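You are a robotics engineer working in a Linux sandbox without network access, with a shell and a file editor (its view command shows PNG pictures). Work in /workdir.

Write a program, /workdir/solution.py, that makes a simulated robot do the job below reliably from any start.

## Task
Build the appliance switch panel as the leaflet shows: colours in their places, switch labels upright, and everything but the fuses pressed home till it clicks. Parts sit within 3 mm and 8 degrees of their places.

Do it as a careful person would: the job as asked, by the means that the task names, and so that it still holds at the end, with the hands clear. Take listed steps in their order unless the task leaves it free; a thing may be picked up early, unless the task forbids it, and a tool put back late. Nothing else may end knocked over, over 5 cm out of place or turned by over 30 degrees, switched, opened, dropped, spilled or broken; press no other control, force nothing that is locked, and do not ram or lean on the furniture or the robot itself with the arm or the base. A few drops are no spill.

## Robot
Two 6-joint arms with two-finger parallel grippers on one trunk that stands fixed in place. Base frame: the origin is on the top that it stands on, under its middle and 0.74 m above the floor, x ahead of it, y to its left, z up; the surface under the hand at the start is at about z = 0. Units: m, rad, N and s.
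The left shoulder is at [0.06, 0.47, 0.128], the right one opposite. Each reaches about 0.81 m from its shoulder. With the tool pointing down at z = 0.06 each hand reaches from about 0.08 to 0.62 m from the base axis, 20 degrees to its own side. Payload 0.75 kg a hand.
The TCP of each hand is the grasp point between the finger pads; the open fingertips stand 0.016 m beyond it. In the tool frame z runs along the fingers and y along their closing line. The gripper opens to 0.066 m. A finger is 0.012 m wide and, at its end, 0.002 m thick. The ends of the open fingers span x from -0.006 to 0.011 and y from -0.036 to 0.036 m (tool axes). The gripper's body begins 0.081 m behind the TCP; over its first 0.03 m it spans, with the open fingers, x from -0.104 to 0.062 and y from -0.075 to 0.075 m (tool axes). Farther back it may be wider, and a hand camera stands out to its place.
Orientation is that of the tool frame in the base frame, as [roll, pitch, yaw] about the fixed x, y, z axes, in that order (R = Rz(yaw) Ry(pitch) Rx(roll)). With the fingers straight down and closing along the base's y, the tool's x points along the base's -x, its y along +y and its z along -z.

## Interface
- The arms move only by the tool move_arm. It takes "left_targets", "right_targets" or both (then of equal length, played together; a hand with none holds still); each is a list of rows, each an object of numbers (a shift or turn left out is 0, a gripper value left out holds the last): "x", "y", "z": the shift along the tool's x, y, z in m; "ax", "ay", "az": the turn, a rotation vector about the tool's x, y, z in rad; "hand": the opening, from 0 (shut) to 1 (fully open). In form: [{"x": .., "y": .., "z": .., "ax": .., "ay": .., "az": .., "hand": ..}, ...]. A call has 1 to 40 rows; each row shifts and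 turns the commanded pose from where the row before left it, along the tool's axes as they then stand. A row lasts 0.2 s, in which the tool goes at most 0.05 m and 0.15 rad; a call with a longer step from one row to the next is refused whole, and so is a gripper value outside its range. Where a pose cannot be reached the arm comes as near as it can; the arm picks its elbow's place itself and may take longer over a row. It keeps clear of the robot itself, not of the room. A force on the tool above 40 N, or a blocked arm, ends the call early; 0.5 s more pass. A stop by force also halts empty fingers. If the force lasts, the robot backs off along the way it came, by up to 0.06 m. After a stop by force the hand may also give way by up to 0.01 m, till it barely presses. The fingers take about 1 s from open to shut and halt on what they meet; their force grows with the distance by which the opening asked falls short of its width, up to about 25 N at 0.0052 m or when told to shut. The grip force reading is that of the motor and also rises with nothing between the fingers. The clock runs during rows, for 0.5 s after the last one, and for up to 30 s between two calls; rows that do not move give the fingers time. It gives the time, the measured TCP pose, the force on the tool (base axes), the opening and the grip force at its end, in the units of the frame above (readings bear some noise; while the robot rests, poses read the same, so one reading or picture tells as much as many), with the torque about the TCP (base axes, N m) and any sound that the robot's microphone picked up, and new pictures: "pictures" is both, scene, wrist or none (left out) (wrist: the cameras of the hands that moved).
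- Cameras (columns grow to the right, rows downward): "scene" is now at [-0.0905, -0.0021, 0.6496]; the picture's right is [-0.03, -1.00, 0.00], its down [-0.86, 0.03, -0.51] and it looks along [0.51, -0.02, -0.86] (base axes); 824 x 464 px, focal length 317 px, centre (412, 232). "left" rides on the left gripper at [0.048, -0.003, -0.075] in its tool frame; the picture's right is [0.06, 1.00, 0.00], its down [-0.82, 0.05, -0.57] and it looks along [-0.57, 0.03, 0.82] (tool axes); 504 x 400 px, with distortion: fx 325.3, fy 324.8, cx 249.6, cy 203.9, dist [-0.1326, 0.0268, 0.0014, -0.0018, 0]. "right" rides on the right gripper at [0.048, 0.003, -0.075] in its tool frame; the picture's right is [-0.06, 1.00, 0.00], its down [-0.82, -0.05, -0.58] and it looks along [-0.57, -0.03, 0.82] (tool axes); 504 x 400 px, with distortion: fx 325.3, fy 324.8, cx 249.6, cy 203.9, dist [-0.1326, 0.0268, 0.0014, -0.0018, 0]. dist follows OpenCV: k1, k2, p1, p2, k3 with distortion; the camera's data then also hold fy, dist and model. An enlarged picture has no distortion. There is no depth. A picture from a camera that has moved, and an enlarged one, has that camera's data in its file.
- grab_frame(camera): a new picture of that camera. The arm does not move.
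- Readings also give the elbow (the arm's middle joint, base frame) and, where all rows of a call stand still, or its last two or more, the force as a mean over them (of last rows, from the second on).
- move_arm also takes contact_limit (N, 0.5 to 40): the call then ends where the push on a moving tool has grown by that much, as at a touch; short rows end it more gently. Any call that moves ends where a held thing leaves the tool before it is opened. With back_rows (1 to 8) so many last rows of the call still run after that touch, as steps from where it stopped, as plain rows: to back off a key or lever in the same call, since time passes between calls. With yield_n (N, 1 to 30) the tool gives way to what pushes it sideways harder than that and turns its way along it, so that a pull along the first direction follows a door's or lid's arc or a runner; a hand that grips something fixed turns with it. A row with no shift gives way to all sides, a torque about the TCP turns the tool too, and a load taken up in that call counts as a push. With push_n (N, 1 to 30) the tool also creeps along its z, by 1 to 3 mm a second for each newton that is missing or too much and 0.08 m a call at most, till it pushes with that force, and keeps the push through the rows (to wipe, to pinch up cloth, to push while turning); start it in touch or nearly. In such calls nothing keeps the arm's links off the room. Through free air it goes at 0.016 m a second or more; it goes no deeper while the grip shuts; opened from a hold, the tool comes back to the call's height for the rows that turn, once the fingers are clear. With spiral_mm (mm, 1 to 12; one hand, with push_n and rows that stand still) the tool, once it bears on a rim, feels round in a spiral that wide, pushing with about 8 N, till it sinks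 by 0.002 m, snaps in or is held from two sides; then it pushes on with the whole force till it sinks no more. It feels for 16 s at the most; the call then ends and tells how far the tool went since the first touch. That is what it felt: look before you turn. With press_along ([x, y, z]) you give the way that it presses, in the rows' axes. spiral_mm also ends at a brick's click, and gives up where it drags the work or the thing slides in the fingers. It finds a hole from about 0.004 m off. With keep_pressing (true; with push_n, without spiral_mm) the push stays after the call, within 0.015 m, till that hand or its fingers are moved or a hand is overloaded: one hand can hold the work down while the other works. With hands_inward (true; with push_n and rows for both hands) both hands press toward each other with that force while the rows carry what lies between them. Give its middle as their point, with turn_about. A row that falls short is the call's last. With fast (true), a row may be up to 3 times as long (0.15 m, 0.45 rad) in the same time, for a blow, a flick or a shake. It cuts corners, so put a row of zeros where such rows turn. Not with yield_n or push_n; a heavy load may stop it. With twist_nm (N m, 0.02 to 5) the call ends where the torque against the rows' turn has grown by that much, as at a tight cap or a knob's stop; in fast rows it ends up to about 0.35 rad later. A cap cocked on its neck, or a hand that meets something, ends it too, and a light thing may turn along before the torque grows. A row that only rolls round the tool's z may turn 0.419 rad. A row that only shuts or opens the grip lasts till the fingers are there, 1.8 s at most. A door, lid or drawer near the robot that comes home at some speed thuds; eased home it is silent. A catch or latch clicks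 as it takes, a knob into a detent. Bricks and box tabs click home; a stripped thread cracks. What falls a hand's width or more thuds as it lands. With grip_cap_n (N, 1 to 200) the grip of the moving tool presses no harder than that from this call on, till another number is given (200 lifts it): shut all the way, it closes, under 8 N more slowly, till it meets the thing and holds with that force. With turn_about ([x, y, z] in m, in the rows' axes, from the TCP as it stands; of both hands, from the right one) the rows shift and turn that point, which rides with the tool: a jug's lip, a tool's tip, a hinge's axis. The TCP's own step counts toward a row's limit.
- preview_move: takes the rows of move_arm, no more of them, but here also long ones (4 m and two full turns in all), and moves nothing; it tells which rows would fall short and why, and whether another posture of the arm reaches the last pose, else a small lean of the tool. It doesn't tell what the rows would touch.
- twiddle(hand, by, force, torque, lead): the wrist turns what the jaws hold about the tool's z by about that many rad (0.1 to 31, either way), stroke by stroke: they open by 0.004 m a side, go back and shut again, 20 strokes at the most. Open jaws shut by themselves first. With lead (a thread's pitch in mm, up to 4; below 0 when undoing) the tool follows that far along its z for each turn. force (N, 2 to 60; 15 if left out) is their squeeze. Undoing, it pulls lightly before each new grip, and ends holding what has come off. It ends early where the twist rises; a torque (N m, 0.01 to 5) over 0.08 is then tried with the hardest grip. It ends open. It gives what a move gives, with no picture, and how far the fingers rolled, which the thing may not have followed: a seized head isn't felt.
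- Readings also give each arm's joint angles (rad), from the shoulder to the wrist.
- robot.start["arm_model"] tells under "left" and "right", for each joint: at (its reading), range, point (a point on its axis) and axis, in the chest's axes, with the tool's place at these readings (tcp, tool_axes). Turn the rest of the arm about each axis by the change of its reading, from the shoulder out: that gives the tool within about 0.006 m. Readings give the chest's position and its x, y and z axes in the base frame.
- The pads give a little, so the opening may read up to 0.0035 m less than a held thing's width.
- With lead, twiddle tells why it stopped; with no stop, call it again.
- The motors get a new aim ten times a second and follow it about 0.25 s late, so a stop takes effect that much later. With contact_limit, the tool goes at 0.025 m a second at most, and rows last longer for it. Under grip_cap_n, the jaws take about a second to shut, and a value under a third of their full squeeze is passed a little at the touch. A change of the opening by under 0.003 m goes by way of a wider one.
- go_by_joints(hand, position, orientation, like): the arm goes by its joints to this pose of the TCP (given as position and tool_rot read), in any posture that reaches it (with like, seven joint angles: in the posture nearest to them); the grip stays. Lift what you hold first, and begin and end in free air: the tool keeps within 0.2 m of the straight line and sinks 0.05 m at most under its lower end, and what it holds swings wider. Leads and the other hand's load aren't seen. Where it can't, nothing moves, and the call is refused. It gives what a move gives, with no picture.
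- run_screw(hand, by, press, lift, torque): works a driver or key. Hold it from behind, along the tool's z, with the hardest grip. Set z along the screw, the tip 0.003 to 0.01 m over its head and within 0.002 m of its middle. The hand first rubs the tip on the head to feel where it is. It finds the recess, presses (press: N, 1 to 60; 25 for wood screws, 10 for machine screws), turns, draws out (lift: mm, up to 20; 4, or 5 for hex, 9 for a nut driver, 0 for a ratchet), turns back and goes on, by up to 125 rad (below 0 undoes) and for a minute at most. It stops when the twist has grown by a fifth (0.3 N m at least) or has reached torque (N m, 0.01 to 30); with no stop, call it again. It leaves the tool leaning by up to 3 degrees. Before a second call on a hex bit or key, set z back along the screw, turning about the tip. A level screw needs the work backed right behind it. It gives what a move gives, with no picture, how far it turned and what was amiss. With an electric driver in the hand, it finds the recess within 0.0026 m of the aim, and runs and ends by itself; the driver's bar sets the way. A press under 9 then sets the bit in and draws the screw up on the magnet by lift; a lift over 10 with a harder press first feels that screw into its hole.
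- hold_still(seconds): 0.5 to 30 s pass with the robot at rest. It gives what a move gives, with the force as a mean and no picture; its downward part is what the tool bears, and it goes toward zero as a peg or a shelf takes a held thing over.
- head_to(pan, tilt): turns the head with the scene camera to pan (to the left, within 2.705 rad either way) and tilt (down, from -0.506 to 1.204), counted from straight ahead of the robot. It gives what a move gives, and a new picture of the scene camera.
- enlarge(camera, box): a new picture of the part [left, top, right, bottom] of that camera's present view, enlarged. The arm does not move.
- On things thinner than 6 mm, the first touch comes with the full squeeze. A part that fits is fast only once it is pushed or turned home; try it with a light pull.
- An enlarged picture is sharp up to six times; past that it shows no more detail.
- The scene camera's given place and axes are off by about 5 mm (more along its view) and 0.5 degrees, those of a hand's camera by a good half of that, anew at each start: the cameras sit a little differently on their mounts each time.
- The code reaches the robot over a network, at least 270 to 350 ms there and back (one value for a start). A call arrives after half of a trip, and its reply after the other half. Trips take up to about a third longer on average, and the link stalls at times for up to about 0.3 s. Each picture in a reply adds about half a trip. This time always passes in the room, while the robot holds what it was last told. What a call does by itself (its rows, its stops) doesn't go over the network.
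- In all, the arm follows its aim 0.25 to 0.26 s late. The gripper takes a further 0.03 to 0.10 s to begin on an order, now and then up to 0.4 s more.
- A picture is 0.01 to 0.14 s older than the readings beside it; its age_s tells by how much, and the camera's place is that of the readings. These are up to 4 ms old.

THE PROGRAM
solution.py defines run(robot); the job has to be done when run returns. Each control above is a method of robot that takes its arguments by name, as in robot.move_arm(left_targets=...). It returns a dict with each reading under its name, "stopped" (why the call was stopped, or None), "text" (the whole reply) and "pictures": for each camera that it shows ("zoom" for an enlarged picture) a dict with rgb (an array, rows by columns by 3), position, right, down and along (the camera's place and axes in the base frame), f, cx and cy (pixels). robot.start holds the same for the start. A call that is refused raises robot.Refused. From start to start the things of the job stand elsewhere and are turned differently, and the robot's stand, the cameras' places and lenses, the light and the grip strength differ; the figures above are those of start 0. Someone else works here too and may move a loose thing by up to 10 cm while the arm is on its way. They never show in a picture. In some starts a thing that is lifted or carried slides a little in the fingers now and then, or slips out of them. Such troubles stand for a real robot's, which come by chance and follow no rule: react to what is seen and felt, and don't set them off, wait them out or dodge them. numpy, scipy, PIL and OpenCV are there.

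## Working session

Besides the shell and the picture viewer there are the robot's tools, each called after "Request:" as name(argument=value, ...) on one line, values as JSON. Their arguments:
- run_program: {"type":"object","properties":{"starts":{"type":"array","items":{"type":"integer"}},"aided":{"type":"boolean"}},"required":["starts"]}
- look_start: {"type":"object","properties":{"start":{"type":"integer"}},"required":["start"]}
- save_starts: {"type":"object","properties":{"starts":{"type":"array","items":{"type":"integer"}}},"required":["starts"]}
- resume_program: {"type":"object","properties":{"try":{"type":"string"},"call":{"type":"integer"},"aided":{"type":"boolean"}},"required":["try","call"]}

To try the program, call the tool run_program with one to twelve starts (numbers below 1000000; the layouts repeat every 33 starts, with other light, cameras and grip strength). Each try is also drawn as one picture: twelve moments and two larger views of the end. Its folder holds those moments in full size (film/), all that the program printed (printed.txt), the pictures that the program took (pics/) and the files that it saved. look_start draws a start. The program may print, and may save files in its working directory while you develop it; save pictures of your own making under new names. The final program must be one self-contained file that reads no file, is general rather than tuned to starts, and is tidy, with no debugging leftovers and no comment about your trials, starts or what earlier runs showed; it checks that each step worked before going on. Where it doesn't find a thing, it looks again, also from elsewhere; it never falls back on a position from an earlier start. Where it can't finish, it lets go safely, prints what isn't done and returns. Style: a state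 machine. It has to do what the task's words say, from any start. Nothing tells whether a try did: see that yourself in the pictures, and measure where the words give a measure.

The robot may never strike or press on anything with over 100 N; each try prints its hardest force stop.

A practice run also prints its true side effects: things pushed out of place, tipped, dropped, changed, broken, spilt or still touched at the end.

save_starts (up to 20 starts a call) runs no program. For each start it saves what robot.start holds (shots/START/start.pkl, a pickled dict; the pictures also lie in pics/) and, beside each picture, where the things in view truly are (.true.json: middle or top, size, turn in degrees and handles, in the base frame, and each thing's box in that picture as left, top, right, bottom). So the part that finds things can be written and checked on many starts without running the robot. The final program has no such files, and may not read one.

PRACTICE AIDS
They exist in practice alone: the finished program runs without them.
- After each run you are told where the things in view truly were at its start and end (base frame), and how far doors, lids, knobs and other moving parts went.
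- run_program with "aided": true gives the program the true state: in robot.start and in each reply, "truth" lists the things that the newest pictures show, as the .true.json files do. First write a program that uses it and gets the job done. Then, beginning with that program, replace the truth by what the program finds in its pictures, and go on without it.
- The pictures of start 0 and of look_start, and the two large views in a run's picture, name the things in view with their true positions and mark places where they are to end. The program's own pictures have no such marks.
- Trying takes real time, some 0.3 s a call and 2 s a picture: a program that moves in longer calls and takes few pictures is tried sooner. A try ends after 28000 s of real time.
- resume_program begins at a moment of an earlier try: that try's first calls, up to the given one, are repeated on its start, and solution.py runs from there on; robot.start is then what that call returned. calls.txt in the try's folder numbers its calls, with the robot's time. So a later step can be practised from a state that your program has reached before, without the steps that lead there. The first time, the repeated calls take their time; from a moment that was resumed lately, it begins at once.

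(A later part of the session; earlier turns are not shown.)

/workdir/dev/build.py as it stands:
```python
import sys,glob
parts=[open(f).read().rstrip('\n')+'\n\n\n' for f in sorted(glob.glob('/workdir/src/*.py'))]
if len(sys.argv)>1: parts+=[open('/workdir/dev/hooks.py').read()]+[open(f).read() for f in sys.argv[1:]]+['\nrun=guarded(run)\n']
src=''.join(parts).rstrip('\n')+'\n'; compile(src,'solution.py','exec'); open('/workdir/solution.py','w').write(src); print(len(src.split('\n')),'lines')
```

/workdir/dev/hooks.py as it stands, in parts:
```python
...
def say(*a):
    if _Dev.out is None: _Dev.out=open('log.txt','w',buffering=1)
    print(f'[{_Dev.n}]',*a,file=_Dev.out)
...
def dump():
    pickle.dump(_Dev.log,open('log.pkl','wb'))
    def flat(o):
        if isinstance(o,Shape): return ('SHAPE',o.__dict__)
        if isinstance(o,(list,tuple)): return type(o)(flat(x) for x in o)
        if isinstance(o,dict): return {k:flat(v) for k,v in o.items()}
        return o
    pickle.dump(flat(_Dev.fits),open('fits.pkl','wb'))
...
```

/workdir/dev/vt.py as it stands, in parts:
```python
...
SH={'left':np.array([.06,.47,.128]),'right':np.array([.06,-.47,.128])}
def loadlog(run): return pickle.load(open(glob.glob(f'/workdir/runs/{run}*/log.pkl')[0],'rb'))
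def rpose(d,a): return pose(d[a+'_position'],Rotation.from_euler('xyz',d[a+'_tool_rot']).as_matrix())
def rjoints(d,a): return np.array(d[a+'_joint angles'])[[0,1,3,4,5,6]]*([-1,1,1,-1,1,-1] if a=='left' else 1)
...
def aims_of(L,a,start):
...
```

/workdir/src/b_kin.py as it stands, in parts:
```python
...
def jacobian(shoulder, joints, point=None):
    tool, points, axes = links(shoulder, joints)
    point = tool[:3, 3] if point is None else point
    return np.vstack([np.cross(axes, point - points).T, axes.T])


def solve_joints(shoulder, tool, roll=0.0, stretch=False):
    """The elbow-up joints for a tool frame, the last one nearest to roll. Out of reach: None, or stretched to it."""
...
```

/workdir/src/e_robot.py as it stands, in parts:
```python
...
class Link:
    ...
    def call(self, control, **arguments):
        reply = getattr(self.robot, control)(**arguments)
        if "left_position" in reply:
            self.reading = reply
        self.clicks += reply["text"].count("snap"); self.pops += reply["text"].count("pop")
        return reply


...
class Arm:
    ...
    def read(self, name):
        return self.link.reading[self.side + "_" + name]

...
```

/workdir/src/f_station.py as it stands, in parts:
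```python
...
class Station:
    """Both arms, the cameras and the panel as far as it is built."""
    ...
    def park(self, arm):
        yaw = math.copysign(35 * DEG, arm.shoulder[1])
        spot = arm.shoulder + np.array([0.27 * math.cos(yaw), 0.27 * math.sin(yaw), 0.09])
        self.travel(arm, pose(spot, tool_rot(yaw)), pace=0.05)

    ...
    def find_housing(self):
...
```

```bash
cd /workdir && cat > dev/a9.py <<'E'
exec(open('/workdir/dev/vt.py').read())
L=loadlog('008'); st=pickle.load(open('/workdir/shots/0/start.pkl','rb'))
a='left'; A=aims_of(L,a,st); sh=SH[a]
for rng in(range(44,64),range(107,125),range(176,194),range(135,149),range(125,136)):
    D_=[];T=[];Q=[];QJ=[]
    for n in rng:
        e=L[n-1]
        if a+'_mean force' not in e: continue
        q=solve_joints(sh,rpose(e,a),rjoints(e,a)[5],True); qc=solve_joints(sh,A[n-1],q[5],True)
        D_.append(q-qc); T.append(jacobian(sh,q).T@np.r_[e[a+'_mean force'],e[a+'_moment']]); Q.append(q); QJ.append(rjoints(e,a))
    D_,T,Q,QJ=map(np.array,(D_,T,Q,QJ)); t=np.arange(len(T)); sl=lambda X:np.polyfit(t,X,1)[0]*len(t)
    print('dlag',(sl(D_)*1e3).round(1),'dq',(sl(Q)*1e3).round(1),'dqj',(sl(QJ)*1e3).round(1),'dtau',sl(T).round(2),'K',(sl(T)/sl(D_)).round(0))
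E
python3 dev/a9.py
```

```text
dlag [ -0.9 -51.7 -22.2 -12.2 -30.7  -0.3] dq [ -0.9 -10.4  19.7   1.4 -21.4   0. ] dqj [ -0.8  -9.8  19.5   2.5 -21.7  -1.4] dtau [ -0.48 -12.34 -11.92  -0.82  -4.25   0.02] K [537. 239. 537.  67. 138. -73.]
dlag [ -2.  -48.7 -16.7  -4.4 -27.9   1.3] dq [ -2.  -10.4  20.6   4.4 -24.    1. ] dqj [ -1.5  -9.3  20.7   3.5 -24.2   1.5] dtau [-0.19 -9.07 -8.28 -0.56 -3.05  0.13] K [ 95. 186. 497. 129. 109. 103.]
dlag [ -5.1 -53.8 -22.1 -10.9 -24.3   6.4] dq [ -5.1 -12.9  20.    6.9  -4.5   6.4] dqj [ -4.1 -13.2  20.4   6.8  -4.3   7.2] dtau [-0.77 -9.16 -8.38 -0.89 -3.39  0.05] K [151. 170. 380.  82. 139.   8.]
dlag [ 2.7 67.6 44.1  5.1 24.9  3.4] dq [  2.7   7.6 -14.9  -6.4  15.4   3.7] dqj [  1.5   7.8 -14.9  -7.3  15.3   4.2] dtau [ 0.42 17.01 14.34  0.6   4.67  0.  ] K [157. 252. 325. 118. 187.   0.]
dlag [-3.   1.5 -0.   9.6 -0.5 -5.9] dq [-2.8  1.5  0.1  9.8 -0.3 -5.9] dqj [-2.9  2.1  0.  10.8  0.6 -7.1] dtau [-0.04 -1.84 -1.41  0.11 -0.25  0.  ] K [   14. -1205. 33510.    12.   454.    -0.]
```

```bash
cd /workdir
sed -i 's/^STIFFNESS = .*/STIFFNESS = np.array([170.0, 230.0, 430.0, 90.0, 135.0, 30.0])/' src/e_robot.py
cat > dev/x3.py <<'E'
def run(robot):
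    st=Station(robot); L,R=st.arms['left'],st.arms['right']
    st.park(L); st.park(R); a,b=st.find_housing(); say('housing',a.share,b.share,st.calibration.state[36:48]*np.r_[U,U])
    st.link.call('head_to',pan=0.0,tilt=1.05)
    for i in range(3):
        for j in range(3):
            st.link.call('enlarge',camera='scene',box=[j*824/3,i*464/3,(j+1)*824/3,(i+1)*464/3])
    pickle.dump(st.calibration.state,open('cal.pkl','wb'))
E
python3 dev/build.py dev/x3.py
```

```text
974 lines
```

Request:
run_program(starts=[1,3,5,10,11,14,17,19])

```text
start 1: the program ran to its end; ended at 20 s after 14 calls; force stops 0; side effects: none; picture: runs/009_start1/film.png
truly, at the start (base frame, m): brown fuse middle [0.208, -0.062, 0.019], turned 57.0 degrees; black fuse middle [0.205, -0.469, 0.019], turned 22.0 degrees; brown fuse middle [0.554, -0.348, 0.019], turned -23.0 degrees; red fuse middle [0.389, -0.442, 0.019], turned -14.0 degrees; fuse yoke middle [0.365, 0.135, 0.018], turned -90.0 degrees; fuse cover middle [0.378, -0.333, 0.007], turned -84.0 degrees; switch yoke middle [0.285, 0.135, 0.018], turned -90.0 degrees; switch cover middle [0.233, -0.307, 0.007], turned -105.0 degrees; orange oven switch middle [0.181, 0.114, 0.02], turned 85.0 degrees; orange fuse barrel middle [0.528, -0.011, 0.021], turned 106.0 degrees; fuse cap middle [0.294, -0.496, 0.01], turned 21.0 degrees; blue fridge switch middle [0.542, -0.139, 0.02], turned -150.0 degrees; blue fuse barrel middle [0.45, 0.272, 0.021], turned -32.0 degrees; fuse cap middle [0.534, -0.196, 0.01], turned 176.0 degrees; green washer switch middle [0.461, -0.136, 0.02], turned 28.0 degrees; green fuse barrel middle [0.108, 0.331, 0.021], turned -56.0 degrees
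truly, at the end (base frame, m): brown fuse middle [0.208, -0.062, 0.019], turned 57.0 degrees; black fuse middle [0.205, -0.469, 0.019], turned 22.0 degrees; brown fuse middle [0.554, -0.348, 0.019], turned -23.0 degrees; red fuse middle [0.389, -0.442, 0.019], turned -14.0 degrees; fuse yoke middle [0.365, 0.135, 0.018], turned -90.0 degrees; fuse cover middle [0.378, -0.333, 0.007], turned -84.0 degrees; switch yoke middle [0.285, 0.135, 0.018], turned -90.0 degrees; switch cover middle [0.233, -0.307, 0.007], turned -105.0 degrees; orange oven switch middle [0.181, 0.114, 0.02], turned 85.0 degrees; orange fuse barrel middle [0.528, -0.011, 0.021], turned 106.0 degrees; fuse cap middle [0.294, -0.496, 0.01], turned 21.0 degrees; blue fridge switch middle [0.542, -0.139, 0.02], turned -150.0 degrees; blue fuse barrel middle [0.45, 0.272, 0.021], turned -32.0 degrees; fuse cap middle [0.534, -0.196, 0.01], turned 176.0 degrees; green washer switch middle [0.461, -0.136, 0.02], turned 28.0 degrees; green fuse barrel middle [0.108, 0.331, 0.021], turned -56.0 degrees

start 3: the program ran to its end; ended at 20 s after 14 calls; force stops 0; side effects: none; picture: runs/009_start3/film.png
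truly, at the start (base frame, m): brown fuse middle [0.315, -0.263, 0.019], turned 172.0 degrees; black fuse middle [0.436, -0.08, 0.019], turned 139.0 degrees; brown fuse middle [0.548, -0.301, 0.019], turned 80.0 degrees; red fuse middle [0.501, -0.273, 0.019], turned 134.0 degrees; fuse yoke middle [0.362, 0.122, 0.018], turned -91.0 degrees; fuse cover middle [0.367, -0.333, 0.007], turned 92.0 degrees; switch yoke middle [0.295, 0.148, 0.018], turned -90.0 degrees; switch cover middle [0.221, -0.38, 0.007], turned -8.0 degrees; orange oven switch middle [0.469, 0.4, 0.02], turned -84.0 degrees; orange fuse barrel middle [0.118, 0.248, 0.021], turned -101.0 degrees; fuse cap middle [0.514, -0.465, 0.01], turned -20.0 degrees; blue fridge switch middle [0.467, 0.041, 0.02], turned -83.0 degrees; blue fuse barrel middle [0.494, 0.22, 0.021], turned 145.0 degrees; fuse cap middle [0.362, -0.533, 0.01], turned 39.0 degrees; green washer switch middle [0.533, -0.049, 0.02], turned 49.0 degrees; green fuse barrel middle [0.205, 0.013, 0.021], turned -137.0 degrees
truly, at the end (base frame, m): brown fuse middle [0.315, -0.263, 0.019], turned 172.0 degrees; brown fuse middle [0.548, -0.301, 0.019], turned 80.0 degrees; red fuse middle [0.501, -0.273, 0.019], turned 134.0 degrees; fuse yoke middle [0.362, 0.122, 0.018], turned -91.0 degrees; fuse cover middle [0.367, -0.333, 0.007], turned 92.0 degrees; switch yoke middle [0.295, 0.148, 0.018], turned -90.0 degrees; switch cover middle [0.221, -0.38, 0.007], turned -8.0 degrees; orange oven switch middle [0.469, 0.4, 0.02], turned -84.0 degrees; orange fuse barrel middle [0.118, 0.248, 0.021], turned -101.0 degrees; fuse cap middle [0.514, -0.465, 0.01], turned -20.0 degrees; blue fridge switch middle [0.467, 0.041,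 0.02], turned -83.0 degrees; blue fuse barrel middle [0.494, 0.22, 0.021], turned 145.0 degrees; fuse cap middle [0.362, -0.533, 0.01], turned 39.0 degrees; green washer switch middle [0.533, -0.049, 0.02], turned 49.0 degrees; green fuse barrel middle [0.205, 0.013, 0.021], turned -137.0 degrees; fuse cap middle [0.253, -0.248, 0.01], turned 122.0 degrees

start 5: the program ran to its end; ended at 22 s after 14 calls; force stops 0; side effects: none; picture: runs/009_start5/film.png
truly, at the start (base frame, m): brown fuse middle [0.185, -0.274, 0.019], turned 118.0 degrees; black fuse middle [0.147, -0.257, 0.019], turned -62.0 degrees; brown fuse middle [0.159, -0.366, 0.019], turned 130.0 degrees; red fuse middle [0.538, -0.171, 0.019], turned 78.0 degrees; fuse yoke middle [0.365, 0.135, 0.018], turned -90.0 degrees; fuse cover middle [0.192, -0.567, 0.007], turned 94.0 degrees; switch yoke middle [0.285, 0.135, 0.018], turned -90.0 degrees; switch cover middle [0.334, -0.28, 0.007], turned -34.0 degrees; orange oven switch middle [0.189, 0.266, 0.02], turned 16.0 degrees; orange fuse barrel middle [0.193, 0.054, 0.021], turned 27.0 degrees; fuse cap middle [0.074, -0.248, 0.01], turned -132.0 degrees; blue fridge switch middle [0.469, 0.029, 0.02], turned -57.0 degrees; blue fuse barrel middle [0.516, 0.109, 0.021], turned 68.0 degrees; fuse cap middle [0.29, -0.413, 0.01], turned 61.0 degrees; green washer switch middle [0.654, 0.266, 0.02], turned -51.0 degrees; green fuse barrel middle [0.123, 0.181, 0.021], turned 85.0 degrees
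truly, at the end (base frame, m): brown fuse middle [0.185, -0.274, 0.019], turned 118.0 degrees; black fuse middle [0.147, -0.257, 0.019], turned -62.0 degrees; brown fuse middle [0.159, -0.366, 0.019], turned 130.0 degrees; red fuse middle [0.538, -0.171, 0.019], turned 78.0 degrees; fuse yoke middle [0.365, 0.135, 0.018], turned -90.0 degrees; fuse cover middle [0.192, -0.567, 0.007], turned 94.0 degrees; switch yoke middle [0.285, 0.135, 0.018], turned -90.0 degrees; switch cover middle [0.334, -0.28, 0.007], turned -34.0 degrees; orange oven switch middle [0.189, 0.266, 0.02], turned 16.0 degrees; orange fuse barrel middle [0.193, 0.054, 0.021], turned 27.0 degrees; fuse cap middle [0.074, -0.248, 0.01], turned -132.0 degrees; blue fridge switch middle [0.469, 0.029, 0.02], turned -57.0 degrees; blue fuse barrel middle [0.516, 0.109, 0.021], turned 68.0 degrees; fuse cap middle [0.29, -0.413, 0.01], turned 61.0 degrees; green washer switch middle [0.654, 0.266, 0.02], turned -51.0 degrees; green fuse barrel middle [0.123, 0.181, 0.021], turned 85.0 degrees

start 10: the program ran to its end; ended at 20 s after 14 calls; force stops 0; side effects: none; picture: runs/009_start10/film.png
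truly, at the start (base frame, m): brown fuse middle [0.144, -0.06, 0.019], turned 72.0 degrees; black fuse middle [0.265, -0.485, 0.019], turned 150.0 degrees; brown fuse middle [0.115, -0.185, 0.019], turned 124.0 degrees; red fuse middle [0.266, -0.406, 0.019], turned -136.0 degrees; fuse yoke middle [0.315, 0.085, 0.018], turned -90.0 degrees; fuse cover middle [0.327, -0.554, 0.007], turned -88.0 degrees; switch yoke middle [0.235, 0.085, 0.018], turned -90.0 degrees; switch cover middle [0.053, -0.321, 0.007], turned 136.0 degrees; orange oven switch middle [0.307, 0.262, 0.02], turned -79.0 degrees; orange fuse barrel middle [0.483, 0.044, 0.021], turned -177.0 degrees; fuse cap middle [0.408, -0.225, 0.01], turned -155.0 degrees; blue fridge switch middle [0.137, 0.258, 0.02], turned -16.0 degrees; blue fuse barrel middle [0.436, -0.037, 0.021], turned 169.0 degrees; fuse cap middle [0.445, -0.558, 0.01], turned -153.0 degrees; green washer switch middle [0.268, 0.321, 0.02], turned -148.0 degrees; green fuse barrel middle [0.51, 0.253, 0.021], turned -8.0 degrees
truly, at the end (base frame, m): brown fuse middle [0.144, -0.06, 0.019], turned 72.0 degrees; black fuse middle [0.265, -0.485, 0.019], turned 150.0 degrees; brown fuse middle [0.115, -0.185, 0.019], turned 124.0 degrees; red fuse middle [0.266, -0.406, 0.019], turned -136.0 degrees; fuse yoke middle [0.315, 0.085, 0.018], turned -90.0 degrees; fuse cover middle [0.327, -0.554, 0.007], turned -88.0 degrees; switch yoke middle [0.235, 0.085, 0.018], turned -90.0 degrees; switch cover middle [0.053, -0.321, 0.007], turned 136.0 degrees; orange oven switch middle [0.307, 0.262, 0.02], turned -79.0 degrees; orange fuse barrel middle [0.483, 0.044, 0.021], turned -177.0 degrees; fuse cap middle [0.408,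 -0.225, 0.01], turned -155.0 degrees; blue fridge switch middle [0.137, 0.258, 0.02], turned -16.0 degrees; blue fuse barrel middle [0.436, -0.037, 0.021], turned 169.0 degrees; fuse cap middle [0.445, -0.558, 0.01], turned -153.0 degrees; green washer switch middle [0.268, 0.321, 0.02], turned -148.0 degrees; green fuse barrel middle [0.51, 0.253, 0.021], turned -8.0 degrees

start 11: the program ran to its end; ended at 20 s after 14 calls; force stops 0; side effects: none; picture: runs/009_start11/film.png
truly, at the start (base frame, m): brown fuse middle [0.226, -0.248, 0.019], turned 155.0 degrees; black fuse middle [0.307, -0.506, 0.019], turned -111.0 degrees; brown fuse middle [0.227, -0.305, 0.019], turned 166.0 degrees; red fuse middle [0.36, -0.203, 0.019], turned 88.0 degrees; fuse yoke middle [0.265, 0.135, 0.018], turned -90.0 degrees; fuse cover middle [0.476, -0.34, 0.007], turned 88.0 degrees; switch yoke middle [0.185, 0.135, 0.018], turned -90.0 degrees; switch cover middle [0.038, -0.182, 0.007], turned 21.0 degrees; orange oven switch middle [0.314, 0.343, 0.02], turned -56.0 degrees; orange fuse barrel middle [0.343, 0.145, 0.021], turned 57.0 degrees; fuse cap middle [0.203, -0.6, 0.01], turned -6.0 degrees; blue fridge switch middle [0.354, -0.063, 0.02], turned -176.0 degrees; blue fuse barrel middle [0.458, 0.309, 0.021], turned 84.0 degrees; fuse cap middle [0.177, -0.291, 0.01], turned -54.0 degrees; green washer switch middle [0.346, 0.035, 0.02], turned -125.0 degrees; green fuse barrel middle [0.153, 0.297, 0.021], turned 2.0 degrees
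truly, at the end (base frame, m): brown fuse middle [0.226, -0.248, 0.019], turned 155.0 degrees; black fuse middle [0.307, -0.506, 0.019], turned -111.0 degrees; brown fuse middle [0.227, -0.305, 0.019], turned 166.0 degrees; red fuse middle [0.36, -0.203, 0.019], turned 88.0 degrees; fuse yoke middle [0.265, 0.135, 0.018], turned -90.0 degrees; fuse cover middle [0.476, -0.34, 0.007], turned 88.0 degrees; switch yoke middle [0.185, 0.135, 0.018], turned -90.0 degrees; switch cover middle [0.038, -0.182, 0.007], turned 21.0 degrees; orange oven switch middle [0.314, 0.343, 0.02], turned -56.0 degrees; orange fuse barrel middle [0.343, 0.145, 0.021], turned 57.0 degrees; fuse cap middle [0.203, -0.6, 0.01], turned -6.0 degrees; blue fridge switch middle [0.354, -0.063, 0.02], turned -176.0 degrees; blue fuse barrel middle [0.458, 0.309, 0.021], turned 84.0 degrees; fuse cap middle [0.177, -0.291, 0.01], turned -54.0 degrees; green washer switch middle [0.346, 0.035, 0.02], turned -125.0 degrees; green fuse barrel middle [0.153, 0.297, 0.021], turned 2.0 degrees

start 14: the program ran to its end; ended at 21 s after 14 calls; force stops 0; side effects: none; picture: runs/009_start14/film.png
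truly, at the start (base frame, m): brown fuse middle [0.569, -0.305, 0.019], turned 116.0 degrees; black fuse middle [0.355, 0.117, 0.019], turned 105.0 degrees; brown fuse middle [0.441, -0.355, 0.019], turned 170.0 degrees; red fuse middle [0.159, -0.033, 0.019], turned -30.0 degrees; fuse yoke middle [0.365, 0.235, 0.018], turned -90.0 degrees; fuse cover middle [0.312, -0.221, 0.007], turned 20.0 degrees; switch yoke middle [0.285, 0.235, 0.018], turned -90.0 degrees; switch cover middle [0.301, -0.368, 0.007], turned 94.0 degrees; orange oven switch middle [0.602, 0.428, 0.02], turned 160.0 degrees; orange fuse barrel middle [0.454, 0.228, 0.021], turned -151.0 degrees; fuse cap middle [0.102, -0.343, 0.01], turned 96.0 degrees; blue fridge switch middle [0.221, 0.113, 0.02], turned 27.0 degrees; blue fuse barrel middle [0.358, 0.381, 0.021], turned -57.0 degrees; fuse cap middle [0.168, -0.165, 0.01], turned 1.0 degrees; green washer switch middle [0.45, 0.373, 0.02], turned 119.0 degrees; green fuse barrel middle [0.183, 0.194, 0.021], turned 38.0 degrees
truly, at the end (base frame, m): brown fuse middle [0.569, -0.305, 0.019], turned 116.0 degrees; black fuse middle [0.355, 0.117, 0.019], turned 105.0 degrees; brown fuse middle [0.441, -0.355, 0.019], turned 170.0 degrees; red fuse middle [0.159, -0.033, 0.019], turned -30.0 degrees; fuse yoke middle [0.365, 0.235, 0.018], turned -90.0 degrees; fuse cover middle [0.312, -0.221, 0.007], turned 20.0 degrees; switch yoke middle [0.285, 0.235, 0.018], turned -90.0 degrees; switch cover middle [0.301, -0.368, 0.007], turned 94.0 degrees; orange oven switch middle [0.602, 0.428, 0.02], turned 160.0 degrees; orange fuse barrel middle [0.454, 0.228, 0.021], turned -151.0 degrees; fuse cap middle [0.102, -0.343, 0.01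], turned 96.0 degrees; blue fridge switch middle [0.221, 0.113, 0.02], turned 27.0 degrees; blue fuse barrel middle [0.358, 0.381, 0.021], turned -57.0 degrees; fuse cap middle [0.168, -0.165, 0.01], turned 1.0 degrees; green washer switch middle [0.45, 0.373, 0.02], turned 119.0 degrees; green fuse barrel middle [0.183, 0.194, 0.021], turned 38.0 degrees

start 17: the program ran to its end; ended at 22 s after 14 calls; force stops 0; side effects: none; picture: runs/009_start17/film.png
truly, at the start (base frame, m): brown fuse middle [0.475, -0.343, 0.019], turned 169.0 degrees; black fuse middle [0.199, -0.175, 0.019], turned 125.0 degrees; brown fuse middle [0.598, -0.326, 0.019], turned -133.0 degrees; red fuse middle [0.265, -0.274, 0.019], turned 51.0 degrees; fuse yoke middle [0.365, 0.235, 0.018], turned -90.0 degrees; fuse cover middle [0.532, -0.054, 0.007], turned -70.0 degrees; switch yoke middle [0.285, 0.235, 0.018], turned -90.0 degrees; switch cover middle [0.191, -0.056, 0.007], turned -76.0 degrees; orange oven switch middle [0.518, 0.153, 0.02], turned 72.0 degrees; orange fuse barrel middle [0.429, 0.39, 0.021], turned 42.0 degrees; fuse cap middle [0.133, -0.29, 0.01], turned 5.0 degrees; blue fridge switch middle [0.465, 0.332, 0.02], turned -6.0 degrees; blue fuse barrel middle [0.554, 0.093, 0.021], turned -72.0 degrees; fuse cap middle [0.302, -0.471, 0.01], turned 85.0 degrees; green washer switch middle [0.308, 0.356, 0.02], turned 134.0 degrees; green fuse barrel middle [0.147, 0.322, 0.021], turned 170.0 degrees
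truly, at the end (base frame, m): brown fuse middle [0.475, -0.343, 0.019], turned 169.0 degrees; black fuse middle [0.199, -0.175, 0.019], turned 125.0 degrees; brown fuse middle [0.598, -0.326, 0.019], turned -133.0 degrees; red fuse middle [0.265, -0.274, 0.019], turned 51.0 degrees; fuse yoke middle [0.365, 0.235, 0.018], turned -90.0 degrees; fuse cover middle [0.532, -0.054, 0.007], turned -70.0 degrees; switch yoke middle [0.285, 0.235, 0.018], turned -90.0 degrees; switch cover middle [0.191, -0.056, 0.007], turned -76.0 degrees; orange oven switch middle [0.518, 0.153, 0.02], turned 72.0 degrees; orange fuse barrel middle [0.429, 0.39, 0.021], turned 42.0 degrees; fuse cap middle [0.133, -0.29, 0.01], turned 5.0 degrees; blue fridge switch middle [0.465, 0.332, 0.02], turned -6.0 degrees; blue fuse barrel middle [0.554, 0.093, 0.021], turned -72.0 degrees; fuse cap middle [0.302, -0.471, 0.01], turned 85.0 degrees; green washer switch middle [0.308, 0.356, 0.02], turned 134.0 degrees; green fuse barrel middle [0.147, 0.322, 0.021], turned 170.0 degrees

start 19: the program ran to its end; ended at 20 s after 14 calls; force stops 0; side effects: none; picture: runs/009_start19/film.png
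truly, at the start (base frame, m): brown fuse middle [0.381, -0.267, 0.019], turned 16.0 degrees; black fuse middle [0.306, -0.473, 0.019], turned 143.0 degrees; brown fuse middle [0.439, -0.176, 0.019], turned 25.0 degrees; red fuse middle [0.541, -0.162, 0.019], turned -105.0 degrees; fuse yoke middle [0.365, 0.135, 0.018], turned -90.0 degrees; fuse cover middle [0.547, -0.539, 0.007], turned -175.0 degrees; switch yoke middle [0.285, 0.135, 0.018], turned -90.0 degrees; switch cover middle [0.273, -0.305, 0.007], turned 143.0 degrees; orange oven switch middle [0.455, -0.047, 0.02], turned 51.0 degrees; orange fuse barrel middle [0.429, 0.287, 0.021], turned 90.0 degrees; fuse cap middle [0.575, -0.412, 0.01], turned -43.0 degrees; blue fridge switch middle [0.115, 0.129, 0.02], turned 112.0 degrees; blue fuse barrel middle [0.476, 0.362, 0.021], turned 74.0 degrees; fuse cap middle [0.188, -0.492, 0.01], turned -173.0 degrees; green washer switch middle [0.277, 0.303, 0.02], turned 161.0 degrees; green fuse barrel middle [0.556, -0.023, 0.021], turned -40.0 degrees
truly, at the end (base frame, m): brown fuse middle [0.381, -0.267, 0.019], turned 16.0 degrees; black fuse middle [0.306, -0.473, 0.019], turned 143.0 degrees; brown fuse middle [0.439, -0.176, 0.019], turned 25.0 degrees; red fuse middle [0.541, -0.162, 0.019], turned -105.0 degrees; fuse yoke middle [0.365, 0.135, 0.018], turned -90.0 degrees; fuse cover middle [0.547, -0.539, 0.007], turned -175.0 degrees; switch yoke middle [0.285, 0.135, 0.018], turned -90.0 degrees; switch cover middle [0.273, -0.305, 0.007], turned 143.0 degrees; orange oven switch middle [0.455, -0.047, 0.02], turned 51.0 degrees; orange fuse barrel middle [0.429, 0.287, 0.021], turned 90.0 degrees; fuse cap middle [0.575, -0.412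, 0.01], turned -43.0 degrees; blue fridge switch middle [0.115, 0.129, 0.02], turned 112.0 degrees; blue fuse barrel middle [0.476, 0.362, 0.021], turned 74.0 degrees; fuse cap middle [0.188, -0.492, 0.01], turned -173.0 degrees; green washer switch middle [0.277, 0.303, 0.02], turned 161.0 degrees; green fuse barrel middle [0.556, -0.023, 0.021], turned -40.0 degrees
```

```bash
cd /workdir; ls; wc -l src/*.py dev/*.py
```

```text
dev
pics
runs
shots
solution.py
src
start0
   77 src/a_geom.py
   45 src/b_kin.py
  325 src/c_vision.py
  116 src/d_parts.py
  226 src/e_robot.py
  127 src/f_station.py
    8 dev/a1.py
   18 dev/a2.py
   32 dev/a3.py
   19 dev/a4.py
   33 dev/a5.py
   19 dev/a6.py
   19 dev/a7.py
   10 dev/a8.py
   12 dev/a9.py
    4 dev/build.py
   60 dev/dims0.py
   48 dev/dims1.py
   20 dev/f1.py
   22 dev/f2.py
   10 dev/f3.py
    9 dev/fing.py
   47 dev/hooks.py
   68 dev/lib0.py
   18 dev/mont.py
    4 dev/sf.py
   25 dev/t1.py
   27 dev/t2.py
   25 dev/t3.py
  135 dev/vt.py
   83 dev/x1.py
   58 dev/x2.py
    8 dev/x3.py
   56 dev/xlib.py
 1813 total
```

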